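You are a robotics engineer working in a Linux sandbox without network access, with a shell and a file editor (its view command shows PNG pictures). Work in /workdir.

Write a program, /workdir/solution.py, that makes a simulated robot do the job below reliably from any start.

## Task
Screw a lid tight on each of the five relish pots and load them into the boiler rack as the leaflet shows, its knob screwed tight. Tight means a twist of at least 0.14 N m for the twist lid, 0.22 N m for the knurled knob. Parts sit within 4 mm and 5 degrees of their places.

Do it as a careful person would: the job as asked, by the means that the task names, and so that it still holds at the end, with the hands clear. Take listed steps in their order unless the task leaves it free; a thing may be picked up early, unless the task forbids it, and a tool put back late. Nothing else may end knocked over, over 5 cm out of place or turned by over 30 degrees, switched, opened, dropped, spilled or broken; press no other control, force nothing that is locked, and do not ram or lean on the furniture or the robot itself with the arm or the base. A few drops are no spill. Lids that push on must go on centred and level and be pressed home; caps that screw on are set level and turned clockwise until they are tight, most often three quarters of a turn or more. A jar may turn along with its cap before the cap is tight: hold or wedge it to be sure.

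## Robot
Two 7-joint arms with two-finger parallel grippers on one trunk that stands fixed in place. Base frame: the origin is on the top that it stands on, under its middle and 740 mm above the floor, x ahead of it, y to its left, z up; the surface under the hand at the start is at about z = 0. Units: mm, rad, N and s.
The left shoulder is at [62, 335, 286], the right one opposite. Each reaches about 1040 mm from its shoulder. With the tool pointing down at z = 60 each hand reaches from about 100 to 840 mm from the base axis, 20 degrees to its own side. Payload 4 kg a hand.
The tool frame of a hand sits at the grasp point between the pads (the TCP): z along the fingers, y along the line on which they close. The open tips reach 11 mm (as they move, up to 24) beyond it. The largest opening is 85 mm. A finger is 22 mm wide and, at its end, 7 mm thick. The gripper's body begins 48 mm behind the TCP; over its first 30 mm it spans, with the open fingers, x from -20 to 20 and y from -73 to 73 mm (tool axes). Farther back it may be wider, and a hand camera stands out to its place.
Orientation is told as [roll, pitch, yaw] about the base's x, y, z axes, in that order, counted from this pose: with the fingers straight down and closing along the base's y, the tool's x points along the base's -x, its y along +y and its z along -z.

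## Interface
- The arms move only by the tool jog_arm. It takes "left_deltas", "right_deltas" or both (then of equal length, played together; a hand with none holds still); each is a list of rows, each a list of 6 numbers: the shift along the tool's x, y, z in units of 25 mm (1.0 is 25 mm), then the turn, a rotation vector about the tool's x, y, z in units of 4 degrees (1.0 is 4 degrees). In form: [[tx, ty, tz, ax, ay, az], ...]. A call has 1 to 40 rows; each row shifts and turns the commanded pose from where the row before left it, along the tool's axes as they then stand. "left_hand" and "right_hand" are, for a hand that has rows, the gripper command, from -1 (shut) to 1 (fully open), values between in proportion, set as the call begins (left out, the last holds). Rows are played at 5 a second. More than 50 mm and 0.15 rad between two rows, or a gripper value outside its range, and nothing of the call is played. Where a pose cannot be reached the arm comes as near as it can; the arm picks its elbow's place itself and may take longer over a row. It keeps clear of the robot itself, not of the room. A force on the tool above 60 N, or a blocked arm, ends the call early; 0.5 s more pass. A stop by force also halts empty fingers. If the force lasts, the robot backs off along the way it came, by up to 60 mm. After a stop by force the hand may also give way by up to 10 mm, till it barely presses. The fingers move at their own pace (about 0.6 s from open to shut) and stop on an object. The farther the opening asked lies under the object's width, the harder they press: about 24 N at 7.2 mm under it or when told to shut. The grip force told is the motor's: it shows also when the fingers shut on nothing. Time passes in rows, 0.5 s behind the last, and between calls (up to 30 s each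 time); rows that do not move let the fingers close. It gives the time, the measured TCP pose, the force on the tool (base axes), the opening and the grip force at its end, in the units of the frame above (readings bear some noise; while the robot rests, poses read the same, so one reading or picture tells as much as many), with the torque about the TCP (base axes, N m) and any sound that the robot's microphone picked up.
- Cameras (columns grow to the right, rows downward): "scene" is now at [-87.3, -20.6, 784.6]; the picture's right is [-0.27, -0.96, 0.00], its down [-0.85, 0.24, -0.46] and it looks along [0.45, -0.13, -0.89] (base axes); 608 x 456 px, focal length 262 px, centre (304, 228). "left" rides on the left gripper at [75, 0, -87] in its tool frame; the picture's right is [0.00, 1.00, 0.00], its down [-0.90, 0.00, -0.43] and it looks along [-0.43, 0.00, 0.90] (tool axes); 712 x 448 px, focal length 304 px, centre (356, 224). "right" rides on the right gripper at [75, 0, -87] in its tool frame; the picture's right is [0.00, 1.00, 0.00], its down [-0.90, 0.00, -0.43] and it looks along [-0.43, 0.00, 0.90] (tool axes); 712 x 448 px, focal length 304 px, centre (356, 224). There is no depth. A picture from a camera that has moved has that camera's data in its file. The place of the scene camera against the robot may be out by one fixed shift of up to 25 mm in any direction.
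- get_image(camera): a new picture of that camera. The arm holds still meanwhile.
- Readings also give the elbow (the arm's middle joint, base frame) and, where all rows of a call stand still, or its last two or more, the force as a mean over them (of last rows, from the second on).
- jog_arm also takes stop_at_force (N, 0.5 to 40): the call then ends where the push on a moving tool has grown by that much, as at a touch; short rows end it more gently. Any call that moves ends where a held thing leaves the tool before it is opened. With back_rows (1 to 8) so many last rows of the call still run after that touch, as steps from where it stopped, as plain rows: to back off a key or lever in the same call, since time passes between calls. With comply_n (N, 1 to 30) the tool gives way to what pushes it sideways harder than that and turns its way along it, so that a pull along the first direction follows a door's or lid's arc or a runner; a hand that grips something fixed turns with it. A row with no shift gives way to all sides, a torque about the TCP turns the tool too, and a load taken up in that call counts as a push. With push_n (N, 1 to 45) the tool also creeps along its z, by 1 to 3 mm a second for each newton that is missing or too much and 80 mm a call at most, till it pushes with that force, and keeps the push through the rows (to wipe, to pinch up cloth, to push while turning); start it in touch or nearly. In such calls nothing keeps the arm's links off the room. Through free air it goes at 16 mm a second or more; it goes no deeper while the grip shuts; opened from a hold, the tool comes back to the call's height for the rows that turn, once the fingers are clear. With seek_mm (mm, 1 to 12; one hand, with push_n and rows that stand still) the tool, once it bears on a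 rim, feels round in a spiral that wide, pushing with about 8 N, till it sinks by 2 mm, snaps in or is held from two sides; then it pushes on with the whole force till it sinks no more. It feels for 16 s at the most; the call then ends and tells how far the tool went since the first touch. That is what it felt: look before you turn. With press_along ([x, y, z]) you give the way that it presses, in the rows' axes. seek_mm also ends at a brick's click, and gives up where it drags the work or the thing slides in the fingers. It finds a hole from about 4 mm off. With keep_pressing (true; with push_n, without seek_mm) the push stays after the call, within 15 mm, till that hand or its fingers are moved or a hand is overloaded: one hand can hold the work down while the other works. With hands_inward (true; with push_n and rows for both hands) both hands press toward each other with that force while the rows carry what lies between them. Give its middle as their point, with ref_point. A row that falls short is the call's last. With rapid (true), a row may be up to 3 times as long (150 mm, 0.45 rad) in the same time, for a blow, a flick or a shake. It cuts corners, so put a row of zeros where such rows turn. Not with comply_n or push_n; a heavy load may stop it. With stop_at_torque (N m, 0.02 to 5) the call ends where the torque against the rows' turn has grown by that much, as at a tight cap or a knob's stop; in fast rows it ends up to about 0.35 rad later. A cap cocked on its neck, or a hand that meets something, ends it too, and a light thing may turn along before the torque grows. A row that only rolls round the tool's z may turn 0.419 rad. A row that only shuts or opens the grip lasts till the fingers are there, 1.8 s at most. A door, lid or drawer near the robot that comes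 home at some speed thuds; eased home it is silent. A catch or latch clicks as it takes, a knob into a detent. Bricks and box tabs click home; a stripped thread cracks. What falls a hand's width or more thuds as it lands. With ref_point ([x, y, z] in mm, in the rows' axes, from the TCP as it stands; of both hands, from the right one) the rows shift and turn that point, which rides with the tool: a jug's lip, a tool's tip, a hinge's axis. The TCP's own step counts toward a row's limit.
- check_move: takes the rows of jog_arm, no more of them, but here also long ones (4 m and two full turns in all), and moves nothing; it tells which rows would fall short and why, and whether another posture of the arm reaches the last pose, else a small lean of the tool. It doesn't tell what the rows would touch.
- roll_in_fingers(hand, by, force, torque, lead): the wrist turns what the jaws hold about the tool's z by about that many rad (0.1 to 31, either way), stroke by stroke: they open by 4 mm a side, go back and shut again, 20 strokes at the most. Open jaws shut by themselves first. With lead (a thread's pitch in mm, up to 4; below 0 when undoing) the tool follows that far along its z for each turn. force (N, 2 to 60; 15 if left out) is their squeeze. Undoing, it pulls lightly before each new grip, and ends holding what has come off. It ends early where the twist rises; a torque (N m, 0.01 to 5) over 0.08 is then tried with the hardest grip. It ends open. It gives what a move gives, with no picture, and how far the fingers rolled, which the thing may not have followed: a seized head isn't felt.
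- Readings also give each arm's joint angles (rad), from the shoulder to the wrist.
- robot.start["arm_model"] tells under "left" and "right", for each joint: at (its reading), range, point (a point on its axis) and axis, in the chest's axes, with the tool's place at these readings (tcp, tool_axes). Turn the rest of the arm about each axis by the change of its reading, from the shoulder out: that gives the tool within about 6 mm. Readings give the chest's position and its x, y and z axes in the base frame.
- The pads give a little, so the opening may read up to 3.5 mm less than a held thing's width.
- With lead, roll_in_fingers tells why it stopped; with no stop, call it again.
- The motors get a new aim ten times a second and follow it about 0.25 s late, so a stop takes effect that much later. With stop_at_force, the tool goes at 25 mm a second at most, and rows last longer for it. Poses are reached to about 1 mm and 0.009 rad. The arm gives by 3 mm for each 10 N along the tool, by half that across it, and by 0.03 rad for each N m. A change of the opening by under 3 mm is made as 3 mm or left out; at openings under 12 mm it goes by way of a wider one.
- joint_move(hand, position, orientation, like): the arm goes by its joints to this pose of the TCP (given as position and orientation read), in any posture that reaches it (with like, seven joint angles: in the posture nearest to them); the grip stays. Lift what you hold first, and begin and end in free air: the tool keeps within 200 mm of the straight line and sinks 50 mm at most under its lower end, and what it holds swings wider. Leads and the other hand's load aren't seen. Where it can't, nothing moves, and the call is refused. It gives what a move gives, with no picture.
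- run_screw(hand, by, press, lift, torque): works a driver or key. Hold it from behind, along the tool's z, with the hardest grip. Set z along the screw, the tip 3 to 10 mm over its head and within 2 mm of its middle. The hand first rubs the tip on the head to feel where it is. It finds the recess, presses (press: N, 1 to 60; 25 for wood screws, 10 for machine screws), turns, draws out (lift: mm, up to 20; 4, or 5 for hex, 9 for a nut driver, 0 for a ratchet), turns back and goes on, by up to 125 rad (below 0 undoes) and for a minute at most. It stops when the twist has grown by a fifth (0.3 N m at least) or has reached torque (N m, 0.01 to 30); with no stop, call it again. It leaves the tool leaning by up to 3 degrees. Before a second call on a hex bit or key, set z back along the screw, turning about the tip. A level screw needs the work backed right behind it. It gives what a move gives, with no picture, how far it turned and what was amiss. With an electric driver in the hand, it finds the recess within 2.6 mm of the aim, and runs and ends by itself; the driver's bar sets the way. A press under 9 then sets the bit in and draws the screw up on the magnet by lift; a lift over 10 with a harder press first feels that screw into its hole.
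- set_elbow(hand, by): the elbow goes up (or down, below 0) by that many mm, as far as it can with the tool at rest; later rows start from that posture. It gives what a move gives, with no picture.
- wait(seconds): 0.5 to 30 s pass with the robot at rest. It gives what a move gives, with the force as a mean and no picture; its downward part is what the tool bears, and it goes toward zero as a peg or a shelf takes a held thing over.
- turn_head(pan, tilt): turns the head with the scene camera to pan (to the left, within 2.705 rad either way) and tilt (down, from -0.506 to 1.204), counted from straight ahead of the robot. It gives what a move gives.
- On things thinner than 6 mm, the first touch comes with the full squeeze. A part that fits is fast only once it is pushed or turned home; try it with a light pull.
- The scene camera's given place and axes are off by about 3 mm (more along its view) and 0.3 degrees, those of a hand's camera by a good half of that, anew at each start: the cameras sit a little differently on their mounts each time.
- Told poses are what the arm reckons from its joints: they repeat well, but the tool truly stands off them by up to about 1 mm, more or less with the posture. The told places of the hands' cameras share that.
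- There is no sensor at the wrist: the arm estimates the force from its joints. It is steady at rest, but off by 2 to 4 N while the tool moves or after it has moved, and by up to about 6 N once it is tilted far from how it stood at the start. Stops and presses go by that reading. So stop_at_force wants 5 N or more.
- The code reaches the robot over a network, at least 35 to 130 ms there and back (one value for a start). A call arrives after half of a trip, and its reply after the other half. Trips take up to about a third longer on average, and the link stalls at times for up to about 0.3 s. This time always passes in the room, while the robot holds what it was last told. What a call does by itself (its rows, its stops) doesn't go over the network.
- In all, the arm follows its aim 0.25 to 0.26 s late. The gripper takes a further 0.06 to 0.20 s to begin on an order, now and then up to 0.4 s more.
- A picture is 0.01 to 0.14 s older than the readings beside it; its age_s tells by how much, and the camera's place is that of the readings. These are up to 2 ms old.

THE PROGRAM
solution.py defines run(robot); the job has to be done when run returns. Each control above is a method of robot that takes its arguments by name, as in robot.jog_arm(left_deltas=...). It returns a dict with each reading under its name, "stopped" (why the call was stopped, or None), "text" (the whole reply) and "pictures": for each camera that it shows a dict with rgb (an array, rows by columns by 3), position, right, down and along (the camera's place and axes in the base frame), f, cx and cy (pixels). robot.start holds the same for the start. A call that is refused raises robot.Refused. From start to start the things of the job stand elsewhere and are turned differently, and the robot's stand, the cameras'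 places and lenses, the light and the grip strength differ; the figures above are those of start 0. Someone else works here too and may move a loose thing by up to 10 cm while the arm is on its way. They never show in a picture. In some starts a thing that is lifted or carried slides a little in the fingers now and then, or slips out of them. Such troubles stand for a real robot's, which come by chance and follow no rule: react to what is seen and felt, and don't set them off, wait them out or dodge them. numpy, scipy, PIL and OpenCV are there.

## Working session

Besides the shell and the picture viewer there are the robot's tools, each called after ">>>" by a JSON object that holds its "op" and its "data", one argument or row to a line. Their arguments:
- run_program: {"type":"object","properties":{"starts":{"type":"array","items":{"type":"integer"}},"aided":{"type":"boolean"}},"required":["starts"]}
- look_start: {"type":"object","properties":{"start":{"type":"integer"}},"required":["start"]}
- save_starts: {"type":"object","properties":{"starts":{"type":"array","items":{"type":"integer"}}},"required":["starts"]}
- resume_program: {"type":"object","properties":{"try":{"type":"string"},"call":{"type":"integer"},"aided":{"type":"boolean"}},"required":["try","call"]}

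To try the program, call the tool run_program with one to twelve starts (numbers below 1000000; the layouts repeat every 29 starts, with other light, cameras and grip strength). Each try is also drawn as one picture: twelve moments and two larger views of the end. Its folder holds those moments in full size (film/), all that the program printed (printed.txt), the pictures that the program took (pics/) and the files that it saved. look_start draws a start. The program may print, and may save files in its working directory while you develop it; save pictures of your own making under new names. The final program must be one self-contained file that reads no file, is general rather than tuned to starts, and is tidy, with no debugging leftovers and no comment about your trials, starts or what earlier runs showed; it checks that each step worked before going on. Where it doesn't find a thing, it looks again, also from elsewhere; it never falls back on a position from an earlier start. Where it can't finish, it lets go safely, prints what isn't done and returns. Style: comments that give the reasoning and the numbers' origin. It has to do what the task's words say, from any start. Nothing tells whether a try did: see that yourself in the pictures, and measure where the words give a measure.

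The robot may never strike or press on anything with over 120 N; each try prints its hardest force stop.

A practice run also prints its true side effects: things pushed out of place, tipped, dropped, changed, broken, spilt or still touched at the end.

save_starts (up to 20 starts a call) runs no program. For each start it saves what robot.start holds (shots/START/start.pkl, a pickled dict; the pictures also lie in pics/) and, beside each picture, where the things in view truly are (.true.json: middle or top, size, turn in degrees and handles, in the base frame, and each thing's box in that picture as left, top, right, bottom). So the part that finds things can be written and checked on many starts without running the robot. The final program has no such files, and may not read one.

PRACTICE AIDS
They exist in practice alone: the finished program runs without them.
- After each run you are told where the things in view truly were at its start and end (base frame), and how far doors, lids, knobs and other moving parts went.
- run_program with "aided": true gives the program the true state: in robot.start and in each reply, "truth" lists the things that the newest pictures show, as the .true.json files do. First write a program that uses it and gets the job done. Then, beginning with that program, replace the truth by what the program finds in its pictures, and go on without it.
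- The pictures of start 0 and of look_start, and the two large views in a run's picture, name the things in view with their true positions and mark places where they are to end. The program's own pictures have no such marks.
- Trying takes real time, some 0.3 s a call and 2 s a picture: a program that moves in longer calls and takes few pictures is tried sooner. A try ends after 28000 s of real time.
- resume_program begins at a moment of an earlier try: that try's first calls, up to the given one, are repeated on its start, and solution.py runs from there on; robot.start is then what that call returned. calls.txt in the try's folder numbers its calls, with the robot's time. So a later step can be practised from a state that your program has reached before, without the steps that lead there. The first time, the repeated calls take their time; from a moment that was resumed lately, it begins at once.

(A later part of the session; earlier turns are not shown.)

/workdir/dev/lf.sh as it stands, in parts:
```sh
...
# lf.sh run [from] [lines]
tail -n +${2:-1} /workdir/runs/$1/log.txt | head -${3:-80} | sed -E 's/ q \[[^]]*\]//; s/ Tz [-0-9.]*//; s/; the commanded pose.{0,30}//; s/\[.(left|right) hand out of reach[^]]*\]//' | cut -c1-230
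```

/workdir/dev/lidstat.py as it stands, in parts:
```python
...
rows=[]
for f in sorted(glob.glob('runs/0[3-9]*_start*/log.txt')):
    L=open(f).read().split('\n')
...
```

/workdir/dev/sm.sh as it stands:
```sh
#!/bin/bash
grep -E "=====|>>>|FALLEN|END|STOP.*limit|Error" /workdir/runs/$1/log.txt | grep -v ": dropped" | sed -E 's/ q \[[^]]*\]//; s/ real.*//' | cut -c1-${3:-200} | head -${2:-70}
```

```bash
cd /workdir; cat dev/endchk.py; python dev/endchk.py '072_*' | head -20; sed -i "s/runs\/0\[3-9\]\*_start\*\/log.txt')/runs\/'+(sys.argv[1] if sys.argv[1:] else '0[3-9]*')+'_start*\/log.txt')/" dev/lidstat.py; python dev/lidstat.py 072 | head -30; for s in 262 268; do dev/sm.sh 072_start$s 90 | grep -A3 ">>>" | cut -c1-170; done | head -60
```

```text
"""end state against the nominal places in the rack's frame, from the aided logs"""
import sys,re,glob,numpy as np
for f in sorted(g for p in sys.argv[1:] for g in glob.glob(f'/workdir/runs/{p}/log.txt')):
    L=[l for l in open(f) if l.startswith('END')]
    if not L: continue
    T=[(k,*map(int,v)) for k,*v in re.findall(r'(\w)\((-?\d+),(-?\d+),(-?\d+) y(-?\d+) t(\d+)\)',L[-1])]
    R=[t for t in T if t[0]=='R']; V=[t for t in T if t[0]=='V']
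    if not R or not V: print(f.split('/')[-2],'not in view'); continue
    R,V=R[0],V[0]; miss=(V[4]-R[4]+36)%72-36
    seats=np.array([[R[1]+56*np.cos(a),R[2]+56*np.sin(a)] for a in np.radians(R[4]-90+72*np.arange(5))])
    d=[round(float(np.linalg.norm(seats-t[1:3],axis=1).min()),1) for t in T if t[0]=='L']
    print(f.split('/')[-2],'divider off',miss,'lids off',d)
072_start257 divider off 0 lids off [0.5, 1.7, 1.0, 1.4, 1.5]
072_start260 divider off 0 lids off [2.3, 1.8, 1.9, 2.2, 1.9]
072_start261 divider off 0 lids off [1.4, 1.0, 1.7, 1.4, 1.0]
072_start262 divider off -2 lids off [0.3, 1.2, 1.5, 1.3, 1.4]
072_start263 divider off 0 lids off [1.0, 1.7, 1.0, 2.3, 1.7]
072_start264 divider off 0 lids off [2.6, 1.7, 1.7, 1.4, 0.4]
072_start265 divider off 0 lids off [0.9, 1.8, 0.9, 0.7, 1.2]
072_start266 divider off -1 lids off [1.3, 1.7, 2.1, 2.2, 0.2]
072_start267 divider off 1 lids off [2.3, 1.6, 1.0, 1.4, 2.0]
072_start268 divider off 1 lids off [1.5, 1.0, 0.6, 1.7, 0.8]
072_start269 divider off 0 lids off [1.6, 1.4, 0.5, 1.4, 0.5]
072_start270 divider off 0 lids off [0.9, 1.4, 2.0, 1.5, 1.3]
60
offset pct [0.97 1.36 1.59 2.34 2.46] mean [0.01 0.4 ]
contact [65.2 65.6 65.9 66.  66.2 67.9 68.2]
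pressed [65.2 65.5 65.9 66.  66.2 66.5 68.2]
spun [62.3 62.3 63.  63.3 63.4 63.6 63.9]
stroke 170.0 60 sunk [2.4 2.4 2.8 3.4 4.9] end [62.3 62.3 63.3 63.6 63.9]
('072_start257', '475', 'l') [2.2, 1.1, -0.9, -0.2, 0.4, 66.3, 66.2, 63.3, 0.0, 0.0, 170.0] 2.5
('072_start262', '507', 'l') [-0.5, 2.4, -0.2, -0.8, 0.6, 66.4, 66.4, 63.6, 0.0, 0.0, 170.0] 2.5
('072_start264', '187', 'r') [-1.9, 1.3, 0.6, -0.3, -0.1, 66.1, 66.1, 63.1, 0.0, 0.0, 170.0] 2.3
>>> setting the divider: the right arm stopped in row 5 (right hand): the held thing left the tool; the commanded pose is now the measured one
===== clearing up call 138
===== setting the divider call 142
===== turning the divider call 158
--
>>> lifting a pot to tighten its lid: the left arm stopped in row 5 (left hand): the held thing left the tool; the commanded pose is now the measured one
===== clearing up call 341
===== retrieving a part call 345
    FALLEN closed pot True at [323.0, 166.0, 75.0] [1.0, 0.85, 0.02] middle [316.4, 167.7, 40.8] tilt 4 way 20 bottom 6.4 cpu 21 [([319.0, 169.0, 38.0], 0), ([385.0, 182.
--
>>> lifting a pot to tighten its lid: the right arm stopped in row 7 (right hand): the held thing left the tool; the commanded pose is now the measured one
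===== clearing up call 423
===== retrieving a part call 430
    FALLEN closed pot True at [317.0, 102.0, 75.0] [0.93, 0.9, 0.01] middle [312.8, 102.2, 40.4] tilt 4 way 144 bottom 5.8 cpu 15 [([319.0, 170.0, 38.0], 0), ([371.0, 76.
--
>>> The rack is loaded.
===== end call 721
END R(360,131,0 y83 t0) V(356,128,4 y-63 t0) P(320,170,4 y144 t0) P(416,123,4 y-156 t0) P(371,76,4 y-34 t0) P(312,105,4 y-170 t0) D(361,132,75 y131 t0) L(371,76,63 y-178 
>>> seating a pot: the right arm stopped in row 5 (right hand): the held thing left the tool; the commanded pose is now the measured one
===== clearing up call 66
===== retrieving a part call 73
    FALLEN pot True at [324.0, 42.0, 34.0] [0.89, 0.94, 0.03] middle [323.1, 35.7, 33.0] tilt 1 way -74 bottom 2.5 cpu 9 [([324.0, 35.0, 34.0], 0)]
--
>>> lifting a pot to tighten its lid: the right arm stopped in row 5 (right hand): the held thing left the tool; the commanded pose is now the measured one
===== clearing up call 293
===== retrieving a part call 300
    FALLEN closed pot True at [285.0, -148.0, 75.0] [0.9, 0.85, 0.01] middle [281.2, -145.7, 40.0] tilt 2 way 144 bottom 6.2 cpu 12 [([325.0, -196.0, 38.0], 0), ([315.0, 
--
>>> tightening a lid: the left arm stopped in row 7 (left hand): the held thing left the tool; the commanded pose is now the measured one
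===== clearing up call 392
===== retrieving a part call 396
    FALLEN closed pot True at [486.0, -208.0, 35.0] [0.79, 0.91, 0.02] middle [492.9, -212.7, 26.9] tilt 88 way -163 bottom 1.2 cpu 12 [([496.0, -212.0, 27.0], 90)]
--
>>> setting the disc: the left arm stopped in row 5 (left hand): the held thing left the tool; the commanded pose is now the measured one
===== clearing up call 654
===== setting the disc call 661
===== setting the knob call 680
--
>>> The rack is loaded.
===== end call 778
END R(337,-140,0 y-85 t0) V(332,-140,4 y-84 t0) P(325,-193,4 y177 t0) P(315,-89,4 y66 t0) P(282,-145,4 y-15 t0) P(386,-169,4 y51 t0) D(337,-140,75 y-53 t0) L(380,-102,63 
```

>>> {"op": "run_program", "data": {
  "starts": [271,272,273,274,275,276,277,278,279,280,281,282],
  "aided": true
}}

```text
start 271: the program ran to its end; ended at 1288 s after 764 calls; force stops 0; side effects: none; picture: runs/073_start271/film.png
truly, at the start (base frame, mm): boiler rack middle [499.0, -189.0, 52.0], turned 17.0 degrees; ring divider middle [956.0, -88.0, 26.0], turned -92.0 degrees; relish pot middle [485.0, 0.0, 34.0], turned 103.0 degrees; relish pot middle [77.0, -70.0, 34.0], turned 8.0 degrees; relish pot middle [387.0, -15.0, 34.0], turned 9.0 degrees; relish pot middle [178.0, -295.0, 34.0], turned -90.0 degrees; relish pot middle [272.0, -212.0, 34.0], turned 42.0 degrees; clamp disc middle [221.0, 65.0, 9.0], turned 40.0 degrees; twist lid middle [685.0, -267.0, 6.0], turned 142.0 degrees; twist lid middle [785.0, -222.0, 6.0], turned -48.0 degrees; twist lid middle [585.0, 16.0, 6.0], turned -11.0 degrees; twist lid middle [678.0, -144.0, 6.0], turned 90.0 degrees; twist lid middle [752.0, -106.0, 6.0], turned 102.0 degrees; knurled knob middle [751.0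, 24.0, 17.0], turned -25.0 degrees; leaflet middle [580.0, 211.0, 133.0], turned -5.0 degrees
truly, at the end (base frame, mm): boiler rack middle [499.0, -189.0, 52.0], turned 17.0 degrees; ring divider middle [495.0, -193.0, 30.0], turned -55.0 degrees; relish pot middle [555.0, -191.0, 38.0], turned 83.0 degrees; relish pot middle [454.0, -221.0, 38.0], turned 164.0 degrees; relish pot middle [515.0, -243.0, 38.0], turned -87.0 degrees; relish pot middle [455.0, -155.0, 38.0], turned -100.0 degrees; relish pot middle [517.0, -135.0, 38.0], turned 106.0 degrees; clamp disc middle [499.0, -190.0, 84.0], turned -10.0 degrees; twist lid middle [515.0, -243.0, 69.0], turned 74.0 degrees; twist lid middle [454.0, -221.0, 69.0], turned -90.0 degrees; twist lid middle [517.0, -135.0, 69.0], turned -50.0 degrees; twist lid middle [555.0, -191.0, 69.0], turned -8.0 degrees; twist lid middle [455.0, -155.0, 69.0], turned 44.0 degrees; knurled knob middle [499.0, -189.0, 110.0], turned 57.0 degrees; leaflet middle [580.0, 211.0, 133.0], turned -5.0 degrees
seating a pot: the closed pot does not show in its place
The rack is loaded.

start 272: the program ran to its end; ended at 1300 s after 681 calls; force stops 0; side effects: none; picture: runs/073_start272/film.png
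truly, at the start (base frame, mm): boiler rack middle [265.0, -98.0, 52.0], turned -89.0 degrees; ring divider middle [144.0, -538.0, 26.0], turned 64.0 degrees; relish pot middle [207.0, 82.0, 34.0], turned 86.0 degrees; relish pot middle [181.0, 306.0, 34.0], turned -68.0 degrees; relish pot middle [464.0, -90.0, 34.0], turned 83.0 degrees; relish pot middle [253.0, 162.0, 34.0], turned 7.0 degrees; relish pot middle [339.0, 83.0, 34.0], turned -56.0 degrees; clamp disc middle [309.0, 303.0, 9.0], turned -94.0 degrees; twist lid middle [221.0, -280.0, 6.0], turned 90.0 degrees; twist lid middle [320.0, -264.0, 6.0], turned 50.0 degrees; twist lid middle [426.0, -279.0, 6.0], turned -130.0 degrees; twist lid middle [377.0, -409.0, 6.0], turned 58.0 degrees; twist lid middle [41.0, -190.0, 6.0], turned -15.0 degrees; knurled knob middle [336.0, -519.0, 17.0], turned 78.0 degrees; leaflet middle [627.0, -200.0, 133.0], turned -87.0 degrees
truly, at the end (base frame, mm): boiler rack middle [264.0, -98.0, 52.0], turned -89.0 degrees; ring divider middle [262.0, -92.0, 30.0], turned -161.0 degrees; relish pot middle [309.0, -64.0, 38.0], turned 10.0 degrees; relish pot middle [246.0, -44.0, 38.0], turned 39.0 degrees; relish pot middle [310.0, -131.0, 38.0], turned 114.0 degrees; relish pot middle [208.0, -98.0, 38.0], turned 59.0 degrees; relish pot middle [248.0, -151.0, 38.0], turned -106.0 degrees; clamp disc middle [264.0, -97.0, 84.0], turned -153.0 degrees; twist lid middle [248.0, -151.0, 69.0], turned -27.0 degrees; twist lid middle [208.0, -98.0, 69.0], turned 36.0 degrees; twist lid middle [309.0, -64.0, 69.0], turned 167.0 degrees; twist lid middle [246.0, -44.0, 69.0], turned 8.0 degrees; twist lid middle [310.0, -131.0, 69.0], turned -112.0 degrees; knurled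 knob middle [264.0, -98.0, 110.0], turned -100.0 degrees
The rack is loaded.

start 273: the program ran to its end; ended at 1040 s after 563 calls; force stops 0; side effects: none; picture: runs/073_start273/film.png
truly, at the start (base frame, mm): boiler rack middle [220.0, -128.0, 52.0], turned 159.0 degrees; ring divider middle [386.0, -547.0, 26.0], turned 154.0 degrees; relish pot middle [310.0, 61.0, 34.0], turned -117.0 degrees; relish pot middle [398.0, 164.0, 34.0], turned 116.0 degrees; relish pot middle [163.0, 60.0, 34.0], turned -170.0 degrees; relish pot middle [290.0, 179.0, 34.0], turned -78.0 degrees; relish pot middle [172.0, 202.0, 34.0], turned 131.0 degrees; clamp disc middle [359.0, 367.0, 9.0], turned 134.0 degrees; twist lid middle [35.0, -166.0, 6.0], turned 65.0 degrees; twist lid middle [239.0, -308.0, 6.0], turned 32.0 degrees; twist lid middle [457.0, -388.0, 6.0], turned 174.0 degrees; twist lid middle [450.0, -270.0, 6.0], turned 147.0 degrees; twist lid middle [394.0, -44.0, 6.0], turned -167.0 degrees; knurled knob middle [450.0, -191.0, 17.0], turned -41.0 degrees; leaflet middle [615.0, -59.0, 133.0], turned -86.0 degrees
truly, at the end (base frame, mm): boiler rack middle [221.0, -128.0, 52.0], turned 159.0 degrees; ring divider middle [217.0, -125.0, 30.0], turned -128.0 degrees; relish pot middle [277.0, -131.0, 38.0], turned -159.0 degrees; relish pot middle [241.0, -76.0, 38.0], turned 52.0 degrees; relish pot middle [177.0, -95.0, 38.0], turned -94.0 degrees; relish pot middle [174.0, -159.0, 38.0], turned -179.0 degrees; relish pot middle [235.0, -182.0, 38.0], turned 127.0 degrees; clamp disc middle [220.0, -129.0, 84.0], turned 56.0 degrees; twist lid middle [235.0, -182.0, 69.0], turned 50.0 degrees; twist lid middle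 [174.0, -159.0, 69.0], turned -39.0 degrees; twist lid middle [241.0, -76.0, 69.0], turned 172.0 degrees; twist lid middle [277.0, -131.0, 69.0], turned 143.0 degrees; twist lid middle [177.0, -95.0, 69.0], turned 110.0 degrees; knurled knob middle [221.0, -128.0, 110.0], turned 88.0 degrees
The rack is loaded.

start 274: the program ran to its end; ended at 1126 s after 595 calls; force stops 0; side effects: none; picture: runs/073_start274/film.png
truly, at the start (base frame, mm): boiler rack middle [327.0, 17.0, 52.0], turned -95.0 degrees; ring divider middle [274.0, -433.0, 26.0], turned -43.0 degrees; relish pot middle [169.0, 443.0, 34.0], turned -49.0 degrees; relish pot middle [292.0, 260.0, 34.0], turned 44.0 degrees; relish pot middle [58.0, 208.0, 34.0], turned -25.0 degrees; relish pot middle [184.0, 178.0, 34.0], turned 75.0 degrees; relish pot middle [422.0, 207.0, 34.0], turned 44.0 degrees; clamp disc middle [310.0, 445.0, 9.0], turned 88.0 degrees; twist lid middle [302.0, -135.0, 6.0], turned -70.0 degrees; twist lid middle [111.0, 37.0, 6.0], turned -179.0 degrees; twist lid middle [307.0, -261.0, 6.0], turned -17.0 degrees; twist lid middle [76.0, -95.0, 6.0], turned 36.0 degrees; twist lid middle [403.0, -173.0, 6.0], turned -72.0 degrees; knurled knob middle [426.0, -259.0, 17.0], turned -17.0 degrees; leaflet middle [612.0, -57.0, 133.0], turned -88.0 degrees
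truly, at the end (base frame, mm): boiler rack middle [327.0, 17.0, 52.0], turned -96.0 degrees; ring divider middle [332.0, 14.0, 30.0], turned 49.0 degrees; relish pot middle [376.0, 46.0, 38.0], turned -44.0 degrees; relish pot middle [307.0, -33.0, 38.0], turned -43.0 degrees; relish pot middle [370.0, -19.0, 38.0], turned -145.0 degrees; relish pot middle [315.0, 71.0, 38.0], turned 117.0 degrees; relish pot middle [273.0, 22.0, 38.0], turned 68.0 degrees; clamp disc middle [328.0, 17.0, 84.0], turned 14.0 degrees; twist lid middle [315.0, 71.0, 69.0], turned -89.0 degrees; twist lid middle [307.0, -33.0, 69.0], turned 106.0 degrees; twist lid middle [376.0, 46.0, 69.0], turned -69.0 degrees; twist lid middle [370.0, -19.0, 69.0], turned -6.0 degrees; twist lid middle [273.0, 22.0, 69.0], turned -100.0 degrees; knurled knob middle [327.0, 17.0, 110.0], turned 122.0 degrees
The rack is loaded.

start 275: the program ran to its end; ended at 1148 s after 671 calls; force stops 0; side effects: none; picture: runs/073_start275/film.png
truly, at the start (base frame, mm): boiler rack middle [430.0, 50.0, 52.0], turned 180.0 degrees; ring divider middle [-4.0, 150.0, 26.0], turned 176.0 degrees; relish pot middle [637.0, -39.0, 34.0], turned -122.0 degrees; relish pot middle [766.0, 307.0, 34.0], turned 161.0 degrees; relish pot middle [754.0, 136.0, 34.0], turned -172.0 degrees; relish pot middle [470.0, -97.0, 34.0], turned 74.0 degrees; relish pot middle [453.0, 251.0, 34.0], turned 115.0 degrees; clamp disc middle [870.0, -49.0, 9.0], turned 179.0 degrees; twist lid middle [342.0, 196.0, 6.0], turned -172.0 degrees; twist lid middle [187.0, 106.0, 6.0], turned 178.0 degrees; twist lid middle [209.0, 250.0, 6.0], turned 101.0 degrees; twist lid middle [265.0, 72.0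, 6.0], turned 164.0 degrees; twist lid middle [245.0, -21.0, 6.0], turned 96.0 degrees; knurled knob middle [395.0, -101.0, 17.0], turned -46.0 degrees; leaflet middle [452.0, -273.0, 133.0], turned 175.0 degrees
truly, at the end (base frame, mm): boiler rack middle [430.0, 50.0, 52.0], turned 180.0 degrees; ring divider middle [436.0, 52.0, 30.0], turned 107.0 degrees; relish pot middle [431.0, 107.0, 38.0], turned -153.0 degrees; relish pot middle [398.0, 6.0, 38.0], turned 63.0 degrees; relish pot middle [378.0, 68.0, 38.0], turned -165.0 degrees; relish pot middle [461.0, 5.0, 38.0], turned -174.0 degrees; relish pot middle [484.0, 66.0, 38.0], turned 162.0 degrees; clamp disc middle [430.0, 51.0, 84.0], turned -174.0 degrees; twist lid middle [484.0, 66.0, 69.0], turned 149.0 degrees; twist lid middle [378.0, 68.0, 69.0], turned 130.0 degrees; twist lid middle [398.0, 6.0, 69.0], turned 2.0 degrees; twist lid middle [461.0, 5.0, 69.0], turned 77.0 degrees; twist lid middle [431.0, 107.0, 69.0], turned 84.0 degrees; knurled knob middle [430.0, 50.0, 110.0], turned 67.0 degrees; leaflet middle [452.0, -273.0, 133.0], turned 175.0 degrees
The rack is loaded.

start 276: the program ran to its end; ended at 1186 s after 606 calls; force stops 0; side effects: none; picture: runs/073_start276/film.png
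truly, at the start (base frame, mm): boiler rack middle [300.0, 80.0, 52.0], turned -90.0 degrees; ring divider middle [365.0, -324.0, 26.0], turned 136.0 degrees; relish pot middle [421.0, 339.0, 34.0], turned -54.0 degrees; relish pot middle [109.0, 90.0, 34.0], turned 136.0 degrees; relish pot middle [452.0, 223.0, 34.0], turned -90.0 degrees; relish pot middle [149.0, 216.0, 34.0], turned 89.0 degrees; clamp disc middle [483.0, 548.0, 9.0], turned 54.0 degrees; twist lid middle [91.0, -25.0, 6.0], turned -96.0 degrees; twist lid middle [137.0, -203.0, 6.0], turned 155.0 degrees; twist lid middle [282.0, -76.0, 6.0], turned -157.0 degrees; twist lid middle [365.0, -102.0, 6.0], turned -90.0 degrees; twist lid middle [448.0, 71.0, 6.0], turned -12.0 degrees; knurled knob middle [454.0, -80.0, 17.0], turned 156.0 degrees; leaflet middle [621.0, 143.0, 133.0], turned -97.0 degrees
truly, at the end (base frame, mm): boiler rack middle [300.0, 80.0, 52.0], turned -90.0 degrees; ring divider middle [298.0, 85.0, 30.0], turned -161.0 degrees; relish pot middle [345.0, 46.0, 38.0], turned -80.0 degrees; relish pot middle [282.0, 132.0, 38.0], turned 171.0 degrees; relish pot middle [346.0, 113.0, 38.0], turned 50.0 degrees; relish pot middle [283.0, 25.0, 38.0], turned -164.0 degrees; relish pot middle [244.0, 79.0, 38.0], turned -178.0 degrees; clamp disc middle [300.0, 79.0, 84.0], turned -22.0 degrees; twist lid middle [345.0, 46.0, 69.0], turned 159.0 degrees; twist lid middle [346.0, 113.0, 69.0], turned 74.0 degrees; twist lid middle [244.0, 79.0, 69.0], turned 102.0 degrees; twist lid middle [283.0, 25.0, 69.0], turned -134.0 degrees; twist lid middle [282.0, 132.0, 69.0], turned -126.0 degrees; knurled knob middle [300.0, 80.0, 110.0], turned -119.0 degrees
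lifting a pot to tighten its lid: the left arm stopped in row 7 (left hand): the held thing left the tool; the commanded pose is now the measured one
The rack is loaded.

start 277: the program ran to its end; ended at 1294 s after 715 calls; force stops 0; side effects: none; picture: runs/073_start277/film.png
truly, at the start (base frame, mm): boiler rack middle [470.0, -50.0, 52.0], turned 0.0 degrees; ring divider middle [900.0, -216.0, 26.0], turned -70.0 degrees; relish pot middle [302.0, -164.0, 34.0], turned -158.0 degrees; relish pot middle [516.0, 111.0, 34.0], turned -135.0 degrees; relish pot middle [61.0, -106.0, 34.0], turned 169.0 degrees; relish pot middle [281.0, 19.0, 34.0], turned -96.0 degrees; relish pot middle [237.0, -288.0, 34.0], turned -69.0 degrees; clamp disc middle [148.0, 73.0, 9.0], turned -171.0 degrees; twist lid middle [701.0, -40.0, 6.0], turned 65.0 degrees; twist lid middle [497.0, -204.0, 6.0], turned 107.0 degrees; twist lid middle [833.0, -17.0, 6.0], turned -125.0 degrees; twist lid middle [666.0, -211.0, 6.0], turned 141.0 degrees; twist lid middle [635.0, 114.0, 6.0], turned 2.0 degrees; knurled knob middle [884.0, 112.0, 17.0], turned -162.0 degrees; leaflet middle [480.0, 287.0, 133.0], turned -5.0 degrees
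truly, at the end (base frame, mm): boiler rack middle [470.0, -50.0, 52.0], turned 0.0 degrees; ring divider middle [471.0, -55.0, 30.0], turned 0.0 degrees; relish pot middle [438.0, -5.0, 38.0], turned -51.0 degrees; relish pot middle [524.0, -66.0, 38.0], turned -176.0 degrees; relish pot middle [470.0, -105.0, 38.0], turned 180.0 degrees; relish pot middle [504.0, -4.0, 38.0], turned -87.0 degrees; relish pot middle [417.0, -67.0, 38.0], turned -55.0 degrees; clamp disc middle [470.0, -50.0, 84.0], turned 145.0 degrees; twist lid middle [504.0, -4.0, 69.0], turned 2.0 degrees; twist lid middle [524.0, -66.0, 69.0], turned 62.0 degrees; twist lid middle [470.0, -105.0, 69.0], turned 125.0 degrees; twist lid middle [417.0, -67.0, 69.0], turned 56.0 degrees; twist lid middle [438.0, -5.0, 69.0], turned -108.0 degrees; knurled knob middle [470.0, -50.0, 110.0], turned -92.0 degrees; leaflet middle [480.0, 287.0, 133.0], turned -5.0 degrees
The rack is loaded.

start 278: the program ran to its end; ended at 1137 s after 623 calls; force stops 0; side effects: none; picture: runs/073_start278/film.png
truly, at the start (base frame, mm): boiler rack middle [300.0, 80.0, 52.0], turned -90.0 degrees; ring divider middle [431.0, -326.0, 26.0], turned -50.0 degrees; relish pot middle [251.0, 371.0, 34.0], turned -97.0 degrees; relish pot middle [335.0, 280.0, 34.0], turned 123.0 degrees; relish pot middle [481.0, 434.0, 34.0], turned 110.0 degrees; relish pot middle [383.0, 376.0, 34.0], turned -46.0 degrees; relish pot middle [193.0, 524.0, 34.0], turned -43.0 degrees; clamp disc middle [335.0, 545.0, 9.0], turned -76.0 degrees; twist lid middle [451.0, -34.0, 6.0], turned -66.0 degrees; twist lid middle [354.0, -157.0, 6.0], turned -11.0 degrees; twist lid middle [365.0,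 -62.0, 6.0], turned 173.0 degrees; twist lid middle [140.0, -1.0, 6.0], turned 50.0 degrees; twist lid middle [442.0, 219.0, 6.0], turned 76.0 degrees; knurled knob middle [147.0, -91.0, 17.0], turned 135.0 degrees; leaflet middle [630.0, 111.0, 133.0], turned -93.0 degrees
truly, at the end (base frame, mm): boiler rack middle [300.0, 80.0, 52.0], turned -90.0 degrees; ring divider middle [299.0, 74.0, 30.0], turned -17.0 degrees; relish pot middle [283.0, 134.0, 38.0], turned -170.0 degrees; relish pot middle [345.0, 113.0, 38.0], turned -177.0 degrees; relish pot middle [284.0, 26.0, 38.0], turned 8.0 degrees; relish pot middle [245.0, 79.0, 38.0], turned -62.0 degrees; relish pot middle [347.0, 47.0, 38.0], turned -117.0 degrees; clamp disc middle [300.0, 79.0, 84.0], turned -160.0 degrees; twist lid middle [245.0, 79.0, 69.0], turned 160.0 degrees; twist lid middle [347.0, 47.0, 69.0], turned -69.0 degrees; twist lid middle [345.0, 113.0, 69.0], turned 85.0 degrees; twist lid middle [283.0, 134.0, 69.0], turned -79.0 degrees; twist lid middle [284.0, 26.0, 69.0], turned -5.0 degrees; knurled knob middle [300.0, 80.0, 110.0], turned -96.0 degrees
The rack is loaded.

start 279: the program ran to its end; ended at 1156 s after 613 calls; force stops 0; side effects: none; picture: runs/073_start279/film.png
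truly, at the start (base frame, mm): boiler rack middle [358.0, -137.0, 52.0], turned 179.0 degrees; ring divider middle [370.0, -549.0, 26.0], turned -109.0 degrees; relish pot middle [191.0, 57.0, 34.0], turned -87.0 degrees; relish pot middle [272.0, 169.0, 34.0], turned -99.0 degrees; relish pot middle [435.0, 16.0, 34.0], turned -158.0 degrees; relish pot middle [146.0, 158.0, 34.0], turned 171.0 degrees; relish pot middle [338.0, 38.0, 34.0], turned -12.0 degrees; clamp disc middle [463.0, 188.0, 9.0], turned -179.0 degrees; twist lid middle [136.0, -241.0, 6.0], turned 0.0 degrees; twist lid middle [123.0, -133.0, 6.0], turned 117.0 degrees; twist lid middle [408.0, -378.0, 6.0], turned -84.0 degrees; twist lid middle [317.0, -300.0, 6.0], turned -52.0 degrees; knurled knob middle [162.0, -362.0, 17.0], turned 170.0 degrees; leaflet middle [627.0, -176.0, 133.0], turned -92.0 degrees
truly, at the end (base frame, mm): boiler rack middle [359.0, -137.0, 52.0], turned 179.0 degrees; ring divider middle [356.0, -142.0, 30.0], turned -38.0 degrees; relish pot middle [325.0, -182.0, 38.0], turned -95.0 degrees; relish pot middle [390.0, -183.0, 38.0], turned -103.0 degrees; relish pot middle [361.0, -81.0, 38.0], turned -100.0 degrees; relish pot middle [412.0, -121.0, 38.0], turned -98.0 degrees; relish pot middle [306.0, -119.0, 38.0], turned -69.0 degrees; clamp disc middle [358.0, -137.0, 84.0], turned 141.0 degrees; twist lid middle [325.0, -182.0, 69.0], turned -150.0 degrees; twist lid middle [306.0, -119.0, 69.0], turned 91.0 degrees; twist lid middle [412.0, -121.0, 69.0], turned -128.0 degrees; twist lid middle [390.0, -183.0, 69.0], turned -128.0 degrees; twist lid middle [361.0, -81.0, 69.0], turned -56.0 degrees; knurled knob middle [359.0, -137.0, 110.0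], turned -132.0 degrees
The rack is loaded.

start 280: the program ran to its end; ended at 1150 s after 610 calls; force stops 0; side effects: none; picture: runs/073_start280/film.png
truly, at the start (base frame, mm): boiler rack middle [297.0, -153.0, 52.0], turned 91.0 degrees; ring divider middle [270.0, -561.0, 26.0], turned 146.0 degrees; relish pot middle [218.0, 23.0, 34.0], turned -39.0 degrees; relish pot middle [65.0, 187.0, 34.0], turned -152.0 degrees; relish pot middle [194.0, 171.0, 34.0], turned -90.0 degrees; relish pot middle [403.0, 93.0, 34.0], turned 83.0 degrees; relish pot middle [283.0, 179.0, 34.0], turned -131.0 degrees; clamp disc middle [231.0, 371.0, 9.0], turned 14.0 degrees; twist lid middle [245.0, -318.0, 6.0], turned -150.0 degrees; twist lid middle [149.0, -216.0, 6.0], turned -64.0 degrees; twist lid middle [164.0, -353.0, 6.0], turned -174.0 degrees; twist lid middle [433.0, -349.0, 6.0], turned -57.0 degrees; twist lid middle [444.0, -257.0, 6.0], turned -170.0 degrees; knurled knob middle [340.0, -346.0, 17.0], turned 39.0 degrees; leaflet middle [629.0, -143.0, 133.0], turned -78.0 degrees
truly, at the end (base frame, mm): boiler rack middle [297.0, -153.0, 52.0], turned 91.0 degrees; ring divider middle [293.0, -149.0, 30.0], turned -124.0 degrees; relish pot middle [251.0, -120.0, 38.0], turned -127.0 degrees; relish pot middle [313.0, -98.0, 38.0], turned -151.0 degrees; relish pot middle [354.0, -151.0, 38.0], turned -21.0 degrees; relish pot middle [316.0, -206.0, 38.0], turned 151.0 degrees; relish pot middle [253.0, -187.0, 38.0], turned 139.0 degrees; clamp disc middle [297.0, -152.0, 84.0], turned -63.0 degrees; twist lid middle [316.0, -206.0, 69.0], turned 123.0 degrees; twist lid middle [251.0, -120.0, 69.0],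 turned -179.0 degrees; twist lid middle [313.0, -98.0, 69.0], turned 160.0 degrees; twist lid middle [354.0, -151.0, 69.0], turned -137.0 degrees; twist lid middle [253.0, -187.0, 69.0], turned 139.0 degrees; knurled knob middle [297.0, -153.0, 110.0], turned 179.0 degrees
The rack is loaded.

start 281: the program ran to its end; ended at 1136 s after 665 calls; force stops 0; side effects: none; picture: runs/073_start281/film.png
truly, at the start (base frame, mm): boiler rack middle [477.0, 80.0, 52.0], turned -179.0 degrees; ring divider middle [43.0, 158.0, 26.0], turned -12.0 degrees; relish pot middle [631.0, 5.0, 34.0], turned 174.0 degrees; relish pot middle [718.0, 260.0, 34.0], turned 125.0 degrees; relish pot middle [774.0, 62.0, 34.0], turned 58.0 degrees; relish pot middle [762.0, -102.0, 34.0], turned 64.0 degrees; relish pot middle [627.0, 255.0, 34.0], turned -52.0 degrees; clamp disc middle [946.0, -1.0, 9.0], turned -166.0 degrees; twist lid middle [315.0, 116.0, 6.0], turned 100.0 degrees; twist lid middle [193.0, 77.0, 6.0], turned -16.0 degrees; twist lid middle [284.0, 195.0, 6.0], turned 176.0 degrees; twist lid middle [188.0, -151.0, 6.0], turned 27.0 degrees; twist lid middle [326.0, -3.0, 6.0], turned -149.0 degrees; knurled knob middle [249.0, -1.0, 17.0], turned 106.0 degrees; leaflet middle [472.0, -214.0, 133.0], turned -177.0 degrees
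truly, at the end (base frame, mm): boiler rack middle [477.0, 81.0, 52.0], turned -179.0 degrees; ring divider middle [472.0, 83.0, 30.0], turned -108.0 degrees; relish pot middle [510.0, 36.0, 38.0], turned -77.0 degrees; relish pot middle [424.0, 97.0, 38.0], turned 134.0 degrees; relish pot middle [477.0, 136.0, 38.0], turned 12.0 degrees; relish pot middle [444.0, 35.0, 38.0], turned 116.0 degrees; relish pot middle [529.0, 98.0, 38.0], turned -5.0 degrees; clamp disc middle [476.0, 80.0, 84.0], turned -176.0 degrees; twist lid middle [510.0, 36.0, 69.0], turned -12.0 degrees; twist lid middle [424.0, 97.0, 69.0], turned -51.0 degrees; twist lid middle [477.0, 136.0, 69.0], turned 130.0 degrees; twist lid middle [444.0, 35.0, 69.0], turned 70.0 degrees; twist lid middle [529.0, 98.0, 69.0], turned -128.0 degrees; knurled knob middle [477.0, 81.0, 110.0], turned -125.0 degrees; leaflet middle [472.0, -214.0, 133.0], turned -177.0 degrees
The rack is loaded.

start 282: the program ran to its end; ended at 1233 s after 722 calls; force stops 0; side effects: none; picture: runs/073_start282/film.png
truly, at the start (base frame, mm): boiler rack middle [470.0, -50.0, 52.0], turned 0.0 degrees; ring divider middle [912.0, -102.0, 26.0], turned -83.0 degrees; relish pot middle [311.0, -125.0, 34.0], turned -111.0 degrees; relish pot middle [-1.0, -100.0, 34.0], turned 76.0 degrees; relish pot middle [87.0, -81.0, 34.0], turned -108.0 degrees; relish pot middle [279.0, -36.0, 34.0], turned -23.0 degrees; relish pot middle [312.0, -316.0, 34.0], turned 111.0 degrees; clamp disc middle [90.0, 161.0, 9.0], turned 163.0 degrees; twist lid middle [543.0, -221.0, 6.0], turned 148.0 degrees; twist lid middle [863.0, 81.0, 6.0], turned -131.0 degrees; twist lid middle [715.0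, -128.0, 6.0], turned -80.0 degrees; twist lid middle [751.0, 36.0, 6.0], turned -164.0 degrees; twist lid middle [274.0, 59.0, 6.0], turned -9.0 degrees; knurled knob middle [610.0, 89.0, 17.0], turned 41.0 degrees; leaflet middle [545.0, 262.0, 133.0], turned 0.0 degrees
truly, at the end (base frame, mm): boiler rack middle [471.0, -50.0, 52.0], turned 0.0 degrees; ring divider middle [466.0, -52.0, 30.0], turned -73.0 degrees; relish pot middle [523.0, -68.0, 38.0], turned 170.0 degrees; relish pot middle [471.0, -106.0, 38.0], turned -146.0 degrees; relish pot middle [440.0, -3.0, 38.0], turned 73.0 degrees; relish pot middle [419.0, -67.0, 38.0], turned 132.0 degrees; clamp disc middle [470.0, -50.0, 84.0], turned 141.0 degrees; twist lid middle [506.0, -5.0, 69.0], turned 108.0 degrees; twist lid middle [523.0, -68.0, 69.0], turned 175.0 degrees; twist lid middle [419.0, -67.0, 69.0], turned -167.0 degrees; twist lid middle [471.0, -106.0, 69.0], turned 80.0 degrees; twist lid middle [440.0, -3.0, 69.0], turned -110.0 degrees; knurled knob middle [471.0, -50.0, 110.0], turned 136.0 degrees; leaflet middle [545.0, 262.0, 133.0], turned 0.0 degrees
lifting a pot to tighten its lid: the right arm stopped in row 6 (right hand): the held thing left the tool; the commanded pose is now the measured one
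The rack is loaded.
```

```bash
cd /workdir && python dev/endchk.py '073_*' | head -20; python dev/lidstat.py 073 | head -12; dev/sm.sh 073_start271 90 | grep -B1 -A5 ">>> seat" | cut -c1-170;  grep -B14 -A22 ">>> seating a pot: the closed" runs/073_start271/log.txt | sed -E 's/ q \[[^]]*\]//; s/; the commanded pose.{0,30}//; s/ Tz [-0-9.]*//' | cut -c1-200
```

```text
073_start271 divider off 0 lids off [0.9, 1.1, 1.0, 0.8]
073_start272 divider off 0 lids off [0.7, 1.0, 0.4, 1.1, 0.9]
073_start273 divider off 1 lids off [0.5, 0.5, 0.3, 0.1, 2.3]
073_start274 divider off 1 lids off [0.9, 3.0, 1.1, 2.0, 1.9]
073_start275 divider off -1 lids off [1.5, 1.4, 1.6, 1.9, 1.4]
073_start276 divider off 1 lids off [1.1, 0.7, 1.0, 1.8, 1.4]
073_start277 divider off 0 lids off [1.3, 1.5, 1.0, 0.4, 1.0]
073_start278 divider off 1 lids off [1.4, 1.7, 0.3, 0.8, 1.5]
073_start279 divider off -1 lids off [0.4, 0.2, 0.7, 1.1, 1.0]
073_start280 divider off 1 lids off [0.8, 0.9, 1.5, 1.4, 0.8]
073_start281 divider off -1 lids off [0.8, 0.7, 1.4, 0.9, 1.6]
073_start282 divider off -1 lids off [2.1, 1.4, 1.3, 0.0, 2.6]
60
offset pct [0.71 1.05 1.25 1.72 1.92] mean [-0.06  0.08]
contact [63.2 63.5 66.  66.1 66.3 67.2 67.7]
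pressed [55.6 57.8 65.9 66.1 66.2 66.6 66.7]
spun [53.1 55.2 63.2 63.4 63.5 63.7 63.7]
stroke 170.0 60 sunk [2.2 2.3 2.7 3.3 3.4] end [53.1 55.2 63.4 63.7 63.7]
===== seating a pot call 580
>>> seating a pot: the closed pot does not show in its place
===== clearing up call 590
===== lifting a pot to tighten its lid call 595
===== tightening a lid call 603
===== seating a pot call 629
===== turning the divider call 640
===== seating a pot call 580 real 1283 cpu 63
582 941.1 r  seat_pot/bring/travel/take_way dz23 a-96  [454.1, -223.2, 211.0] F [-2.0, 3.7, -2.9] w 52.5 31.1   
583 PIC right seat_pot/bring/look_at_rack/look
    LOAD closed pot True slid [0.0, 0.0, 0.0] err [-1.5, -0.9, -0.1] yaw 148.0 tilt 1.0
    RACK True [0.29, 0.3] moved [0.0, 0.6] err [-0.2, -0.4, 0.0] yaw 17.0 tilt 0.0
584 943.3 r  seat_pot/insert/go dz97 a0  [453.2, -222.3, 113.4] F [-2.4, -0.2, -2.6] w 52.5 30.7   P(455,-221,40 y149 t0) L(455,-221,99 y-105 t0)
585 944.5 r  seat_pot/insert/go dz0 a-0  [453.2, -222.2, 113.5] F [-2.3, -0.2, -2.7] w 52.5 30.7   P(455,-221,40 y149 t0) L(455,-221,99 y-105 t0)
586 945.7 r  seat_pot/insert/go dz0 a-0  [453.2, -221.9, 113.0] F [-2.6, 0.0, -2.5] w 52.5 31.2   P(455,-221,40 y149 t0) L(455,-221,99 y-105 t0)
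587 950.2 r  seat_pot/insert/feel dz39 a-0 {'stop_at_force': 7} [453.2, -222.3, 77.1] F [-2.9, 1.5, 2.4] w 52.5 30.7   P(455,-221,4 y149 t0) L(455,-221,63 y-105 t0)
588 952.0 r  seat_pot/leave/let_go/grip dz0 a0 {'right_hand': 0.41} [453.1, -222.3, 77.2] F [-1.7, 1.0, -0.1] w 59.9 0.0   P(454,-222,4 y149 t0) L(454,-222,63 y-105 t0)
589 953.8 r  seat_pot/leave/go dz-108 a-0  [453.6, -222.4, 183.7] F [-1.7, 1.0, -0.2] w 59.9 0.1   
590 PIC right seat_pot/leave/look_at_rack/look
    RACK True [0.3, 0.31] moved [-0.6, -0.8] err [-0.8, -1.1, 0.0] yaw 17.0 tilt 0.0
    MEAS closed pot True like 0.93 moved [3.1, 6.1] err [1.5, 5.9, -0.0] yaw 149.0 tilt 0.0
>>> seating a pot: the closed pot does not show in its place
===== clearing up call 590 real 1306 cpu 64
591 955.4 r  recover/grip dz0 a0 {'right_hand': 1.0} [453.5, -222.4, 183.4] F [-1.7, 0.9, 0.0] w 84.7 0.0   
592 PIC right recover/look
594 958.0 r  recover/take_stock/travel/take_way dz-16 a17  [497.4, -189.0, 198.9] F [1.6, -0.2, -1.3] w 84.7 0.0   
595 PIC right recover/take_stock/look_at_rack/look
    RACK True [0.29, 0.32] moved [-0.2, 0.8] err [-1.0, -0.4, 0.0] yaw 17.0 tilt 0.0
    MEAS pot False like 0.00 moved [0.0, 0.0] err [-1.0, 0.2, -0.0] yaw 84.0 tilt 0.0
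    MEAS pot False like 0.00 moved [0.0, 0.0] err [-0.3, -1.6, -0.0] yaw 106.0 tilt 0.0
    MEAS pot False like 0.00 moved [0.0, 0.0] err [-0.4, -0.4, -0.0] yaw -100.0 tilt 0.0
    MEAS pot False like 0.00 moved [0.0, 0.0] err [-2.1, 0.8, -0.0] yaw 149.0 tilt 0.0
    MEAS closed pot True like 1.65 moved [0.4, -1.0] err [-1.7, -0.2, -0.0] yaw 149.0 tilt 0.0
    MEAS pot False like 0.00 moved [0.0, 0.0] err [-1.0, -0.1, -0.0] yaw -86.0 tilt 0.0
    MEAS disc False like 0.02 moved [0.0, 0.0] err [277.0, -254.4, 75.0] yaw 40.0 tilt 0.0
===== lifting a pot to tighten its lid call 595 real 1311 cpu 65
597 960.9 r  ft_out/take_by_lid/travel/take_way dz10 a-18 {'right_hand': 0.41} [452.3, -222.2, 189.7] F [-0.1, 1.2, -0.1] w 59.9 0.1   
598 PIC right lift_out/take_by_lid/look_at_rack/look
    RACK True [0.3, 0.3] moved [0.2, -0.6] err [-0.8, -1.0, 0.0] yaw 17.0 tilt 0.0
    MEAS closed pot True like 1.30 moved [0.8, 0.1] err [-0.5, -0.9, -0.0] yaw 149.0 tilt 0.0
599 963.0 r  lift_out/take_by_lid/go dz89 a-0  [453.7, -223.0, 101.1] F [0.7, 0.6, -0.6] w 59.9 0.2   P(454,-222,4 y149 t0) L(454,-222,63 y-105 t0)
600 965.0 r  ift_out/take_by_lid/take_hold/feel dz24 a0 {'stop_at_force': 7} [454.0, -222.9, 76.9] F [0.4, 0.9, 0.4] w 59.9 0.1   P(454,-222,4 y149 t0) L(454,-222,63 y-105 t0)
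601 966.6 r  ift_out/take_by_lid/take_hold/grip dz0 a0 {'right_hand': -1.0} [453.9, -222.7, 77.2] F [-0.2, 0.9, 0.6] w 52.2 30.9   P(455,-222,4 y149 t1) L(455,-222,63 y-105 t1)
602 968.8 r  lift_out/go dz-40 a0  [454.1, -222.7, 117.4] F [-1.7, 1.2, -3.7] w 52.2 31.2   P(455,-222,44 y149 t1) L(455,-222,103 y-105 t1)
```

```bash
cd /workdir && python dev/lidstat.py 073 | tail -n +7 | head; ls runs/073_start271/pics | sed -n '1,3p'; python - <<'E'
import json
P=[json.loads(l) for l in open('/workdir/runs/073_start271/pics.jsonl')]
print([i for i,r in enumerate(P) if r['n']==590])
E
ls runs/073_start271/pics/*.png | grep -E "590|591" 
```

```text
000_left.json
000_left.png
000_right.json
[83]
```

```bash
cd /workdir && grep -h "set_lid/press" runs/073_start*/log.txt /dev/null | awk '{for(i=1;i<=NF;i++) if($i=="F"){z=$(i-1); sub(/\]/,"",z); if(z+0<87) print}}' | cut -c1-60; grep -l "seek" runs/073_start*/log.txt; for f in runs/073_start*/log.txt; do grep -H "set_lid/insert/press" $f | cut -c1-120; done; ls runs/073_start271/pics/*.png | sed -n '86,88p'
```

```text
167 322.0 r  set_lid/press dz0 a0 {'push_n': 6} [361.0, -81.
426 778.4 r  set_lid/press dz0 a0 {'push_n': 6} [412.0, -122
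431 705.6 r  set_lid/press dz0 a0 {'push_n': 6} [471.3, -106
runs/073_start271/pics/634_right.png
runs/073_start271/pics/641_right.png
runs/073_start271/pics/643_right.png
```

```bash
cd /workdir && grep -B22 -A3 "^167 322.0" runs/073_start279/log.txt | sed -E 's/ q \[[^]]*\]//; s/; the commanded pose.{0,30}//; s/ Tz [-0-9.]*//; s/STOP stopped.*asked/STOP/' | cut -c1-190; grep -B7 -A1 -h -E "^426 778.4|^431 705.6" runs/073_start2{79,82}/log.txt | sed -E 's/ q \[[^]]*\]//; s/; the commanded pose.{0,30}//; s/ Tz [-0-9.]*//; s/STOP stopped.*asked/STOP/' | cut -c1-190; ls runs/073_start271/pics/59*.png
```

```text
===== setting the lids call 147 real 421 cpu 32
149 291.2 l  id/fetch/pick/travel/park/take_way dz-247 a-8  [403.8, 491.0, 399.4] F [1.5, 1.0, 1.7] w 62.4 0.1   
151 295.1 r  set_lid/fetch/pick/travel/take_way dz246 a-32 {'right_hand': 1.0} [317.0, -299.9, 154.2] F [0.1, 0.1, 0.3] w 85.1 0.1   
152 PIC right set_lid/fetch/pick/look
    MEAS lid True like 3.31 moved [0.0, 0.0] err [-0.1, -0.4, 0.0] yaw -52.0 tilt 0.0
153 297.4 r  set_lid/fetch/pick/go dz109 a0 {'right_hand': 0.6} [316.5, -300.9, 45.5] F [1.3, -1.1, -0.1] w 67.8 0.1   L(317,-300,0 y-52 t0)
154 PIC right set_lid/fetch/pick/look
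    MEAS lid True like 3.32 moved [0.1, 0.4] err [0.0, 0.0, 0.0] yaw -52.0 tilt 0.0
155 299.6 r  set_lid/fetch/pick/take_hold/feel dz22 a0 {'stop_at_force': 7} [317.1, -300.4, 23.3] F [0.9, -0.1, -0.4] w 67.8 0.2   L(317,-300,0 y-52 t0)
156 301.2 r  set_lid/fetch/pick/take_hold/grip dz0 a0 {'right_hand': -1.0} [316.9, -300.5, 23.3] F [1.0, 0.0, 0.0] w 51.8 39.6   L(317,-301,0 y-52 t0)
157 302.8 r  set_lid/fetch/pick/go dz-15 a0  [317.6, -300.3, 39.2] F [0.1, 0.9, -1.5] w 51.8 39.7   L(317,-300,16 y-52 t0)
159 310.3 r  set_lid/bring/travel/take_way dz-166 a-162  [359.5, -82.6, 203.9] F [0.7, 0.9, -1.6] w 51.5 39.2   
160 312.2 r set_e d/bring/travel/take_way/lift_elbow dz0 a0 {'by': 300} [359.4, -82.6, 204.0] F [1.5, 0.5, -0.6] w 51.5 39.2  ['right hand out of reach, approached as far as the arm can: row
161 PIC right set_lid/bring/look_at_rack/look
    LOAD lid True slid [0.0, 0.0, 0.0] err [-0.6, 0.4, -4.3] yaw 112.0 tilt 0.0
    RACK True [0.51, 0.51] moved [1.7, 0.6] err [1.7, -0.8, 0.0] yaw 179.0 tilt 0.0
    MEAS pot True like 1.77 moved [-0.6, 0.1] err [0.1, -0.6, -0.0] yaw -112.0 tilt 0.0
162 314.5 r  set_lid/insert/go dz102 a-0  [359.6, -82.0, 102.8] F [0.4, 1.3, -0.2] w 51.5 38.6   P(360,-81,4 y-112 t0) L(360,-82,84 y112 t0)
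163 315.7 r  set_lid/insert/go dz0 a-0  [359.7, -81.9, 102.9] F [0.4, 1.4, -0.2] w 51.5 39.2   P(360,-81,4 y-112 t0) L(360,-82,84 y112 t0)
164 316.9 r  set_lid/insert/go dz0 a-0  [359.7, -81.9, 102.9] F [0.4, 1.4, -0.2] w 51.5 38.8   P(360,-81,4 y-112 t0) L(360,-82,84 y112 t0)
165 318.2 r  set_lid/insert/go dz0 a-0  [360.8, -81.8, 101.7] F [1.1, 1.0, -0.2] w 51.5 39.1   P(360,-81,4 y-112 t0) L(361,-82,83 y112 t0)
166 320.4 r  set_lid/insert/feel dz15 a0 {'stop_at_force': 7} [360.5, -81.8, 86.8] F [-1.2, 0.1, 0.1] w 51.5 39.1   P(361,-82,4 y-112 t0) L(361,-82,68 y112 t0)
167 322.0 r  set_lid/press dz0 a0 {'push_n': 6} [361.0, -81.7, 85.0] F [-2.5, -1.3, 7.4] w 51.5 39.3   P(361,-82,4 y-112 t0) L(361,-82,66 y112 t0)
168 327.0 r  set_lid/spin dz0 a170 {'push_n': 6} [360.5, -80.8, 82.4] F [-2.3, -0.2, 7.0] w 51.5 38.9   P(360,-81,4 y-119 t0) L(360,-81,63 y-58 t0)
169 327.8 r  set_lid/ease dz-2 a0  [360.4, -80.9, 82.4] F [-1.0, 1.0, 1.4] w 51.5 38.9   P(360,-81,4 y-119 t0) L(360,-81,63 y-58 t0)
170 329.2 r  set_lid/grip dz0 a0 {'right_hand': 0.41} [360.3, -82.0, 81.3] F [-0.6, 0.6, -1.2] w 60.8 0.1   P(360,-81,4 y-119 t0) L(360,-81,63 y-58 t0)
422 772.2 r  set_lid/bring/travel/take_way dz-166 a-96  [411.8, -121.1, 204.7] F [1.6, 1.1, 0.4] w 51.5 38.0   
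423 PIC right set_lid/bring/look_at_rack/look
    LOAD lid True slid [0.0, 0.0, 0.0] err [-0.2, 0.0, -0.1] yaw 40.0 tilt 0.0
    RACK True [0.53, 0.53] moved [-0.4, 0.0] err [-0.0, -0.8, 0.0] yaw 179.0 tilt 0.0
    MEAS pot True like 1.67 moved [-0.8, -1.5] err [-0.3, -0.6, -0.0] yaw -109.0 tilt 0.0
424 774.6 r  set_lid/insert/go dz102 a0  [411.4, -122.9, 102.4] F [-0.7, 0.0, 1.2] w 51.5 37.8   P(412,-122,4 y-109 t0) L(411,-123,84 y41 t0)
425 776.8 r  set_lid/insert/feel dz15 a0 {'stop_at_force': 7} [411.0, -123.4, 87.4] F [0.0, 0.6, 0.3] w 51.5 37.0   P(412,-122,4 y-109 t0) L(411,-123,73 y41 t0)
426 778.4 r  set_lid/press dz0 a0 {'push_n': 6} [412.0, -122.2, 80.7] F [-0.6, 0.0, 6.0] w 51.5 36.8   P(412,-122,4 y-109 t0) L(412,-122,66 y41 t0)
427 783.4 r  set_lid/spin dz0 a170 {'push_n': 6} [413.9, -123.1, 78.2] F [-0.9, -0.8, 3.3] w 51.5 36.6   P(414,-124,4 y-122 t0) L(414,-124,63 y-129 t0)
--
427 PIC right set_lid/bring/look_at_rack/look
    LOAD lid True slid [0.0, 0.0, 0.0] err [-0.5, -0.5, -7.8] yaw -112.0 tilt 0.0
    RACK True [0.41, 0.41] moved [-0.6, -0.2] err [0.2, 0.1, 0.0] yaw 0.0 tilt 0.0
    MEAS pot True like 1.18 moved [0.0, -0.1] err [0.1, -0.0, -0.0] yaw -158.0 tilt 0.0
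428 700.8 r  set_lid/insert/go dz103 a0  [470.6, -107.0, 102.0] F [-0.4, -0.2, 0.5] w 51.1 36.9   P(471,-106,4 y-158 t0) L(471,-106,89 y-112 t0)
429 701.9 r  set_lid/insert/go dz-0 a0  [470.7, -106.9, 102.1] F [-0.4, 0.0, 0.5] w 51.1 36.7   P(471,-106,4 y-158 t0) L(471,-106,90 y-112 t0)
430 704.0 r  set_lid/insert/feel dz16 a-0 {'stop_at_force': 7} [471.1, -106.4, 86.4] F [-0.5, -1.5, 0.6] w 51.1 37.0   P(471,-106,4 y-158 t0) L(471,-106,74 y-112 t0)
431 705.6 r  set_lid/press dz0 a0 {'push_n': 6} [471.3, -106.1, 78.8] F [-1.7, -1.1, 4.7] w 51.1 37.3   P(472,-105,4 y-158 t0) L(472,-105,66 y-112 t0)
432 710.6 r  set_lid/spin dz0 a170 {'push_n': 6} [471.6, -106.0, 76.3] F [-1.5, 0.6, 5.2] w 51.1 37.0   P(472,-107,4 y172 t0) L(472,-107,64 y77 t0)
runs/073_start271/pics/594_right.png
```

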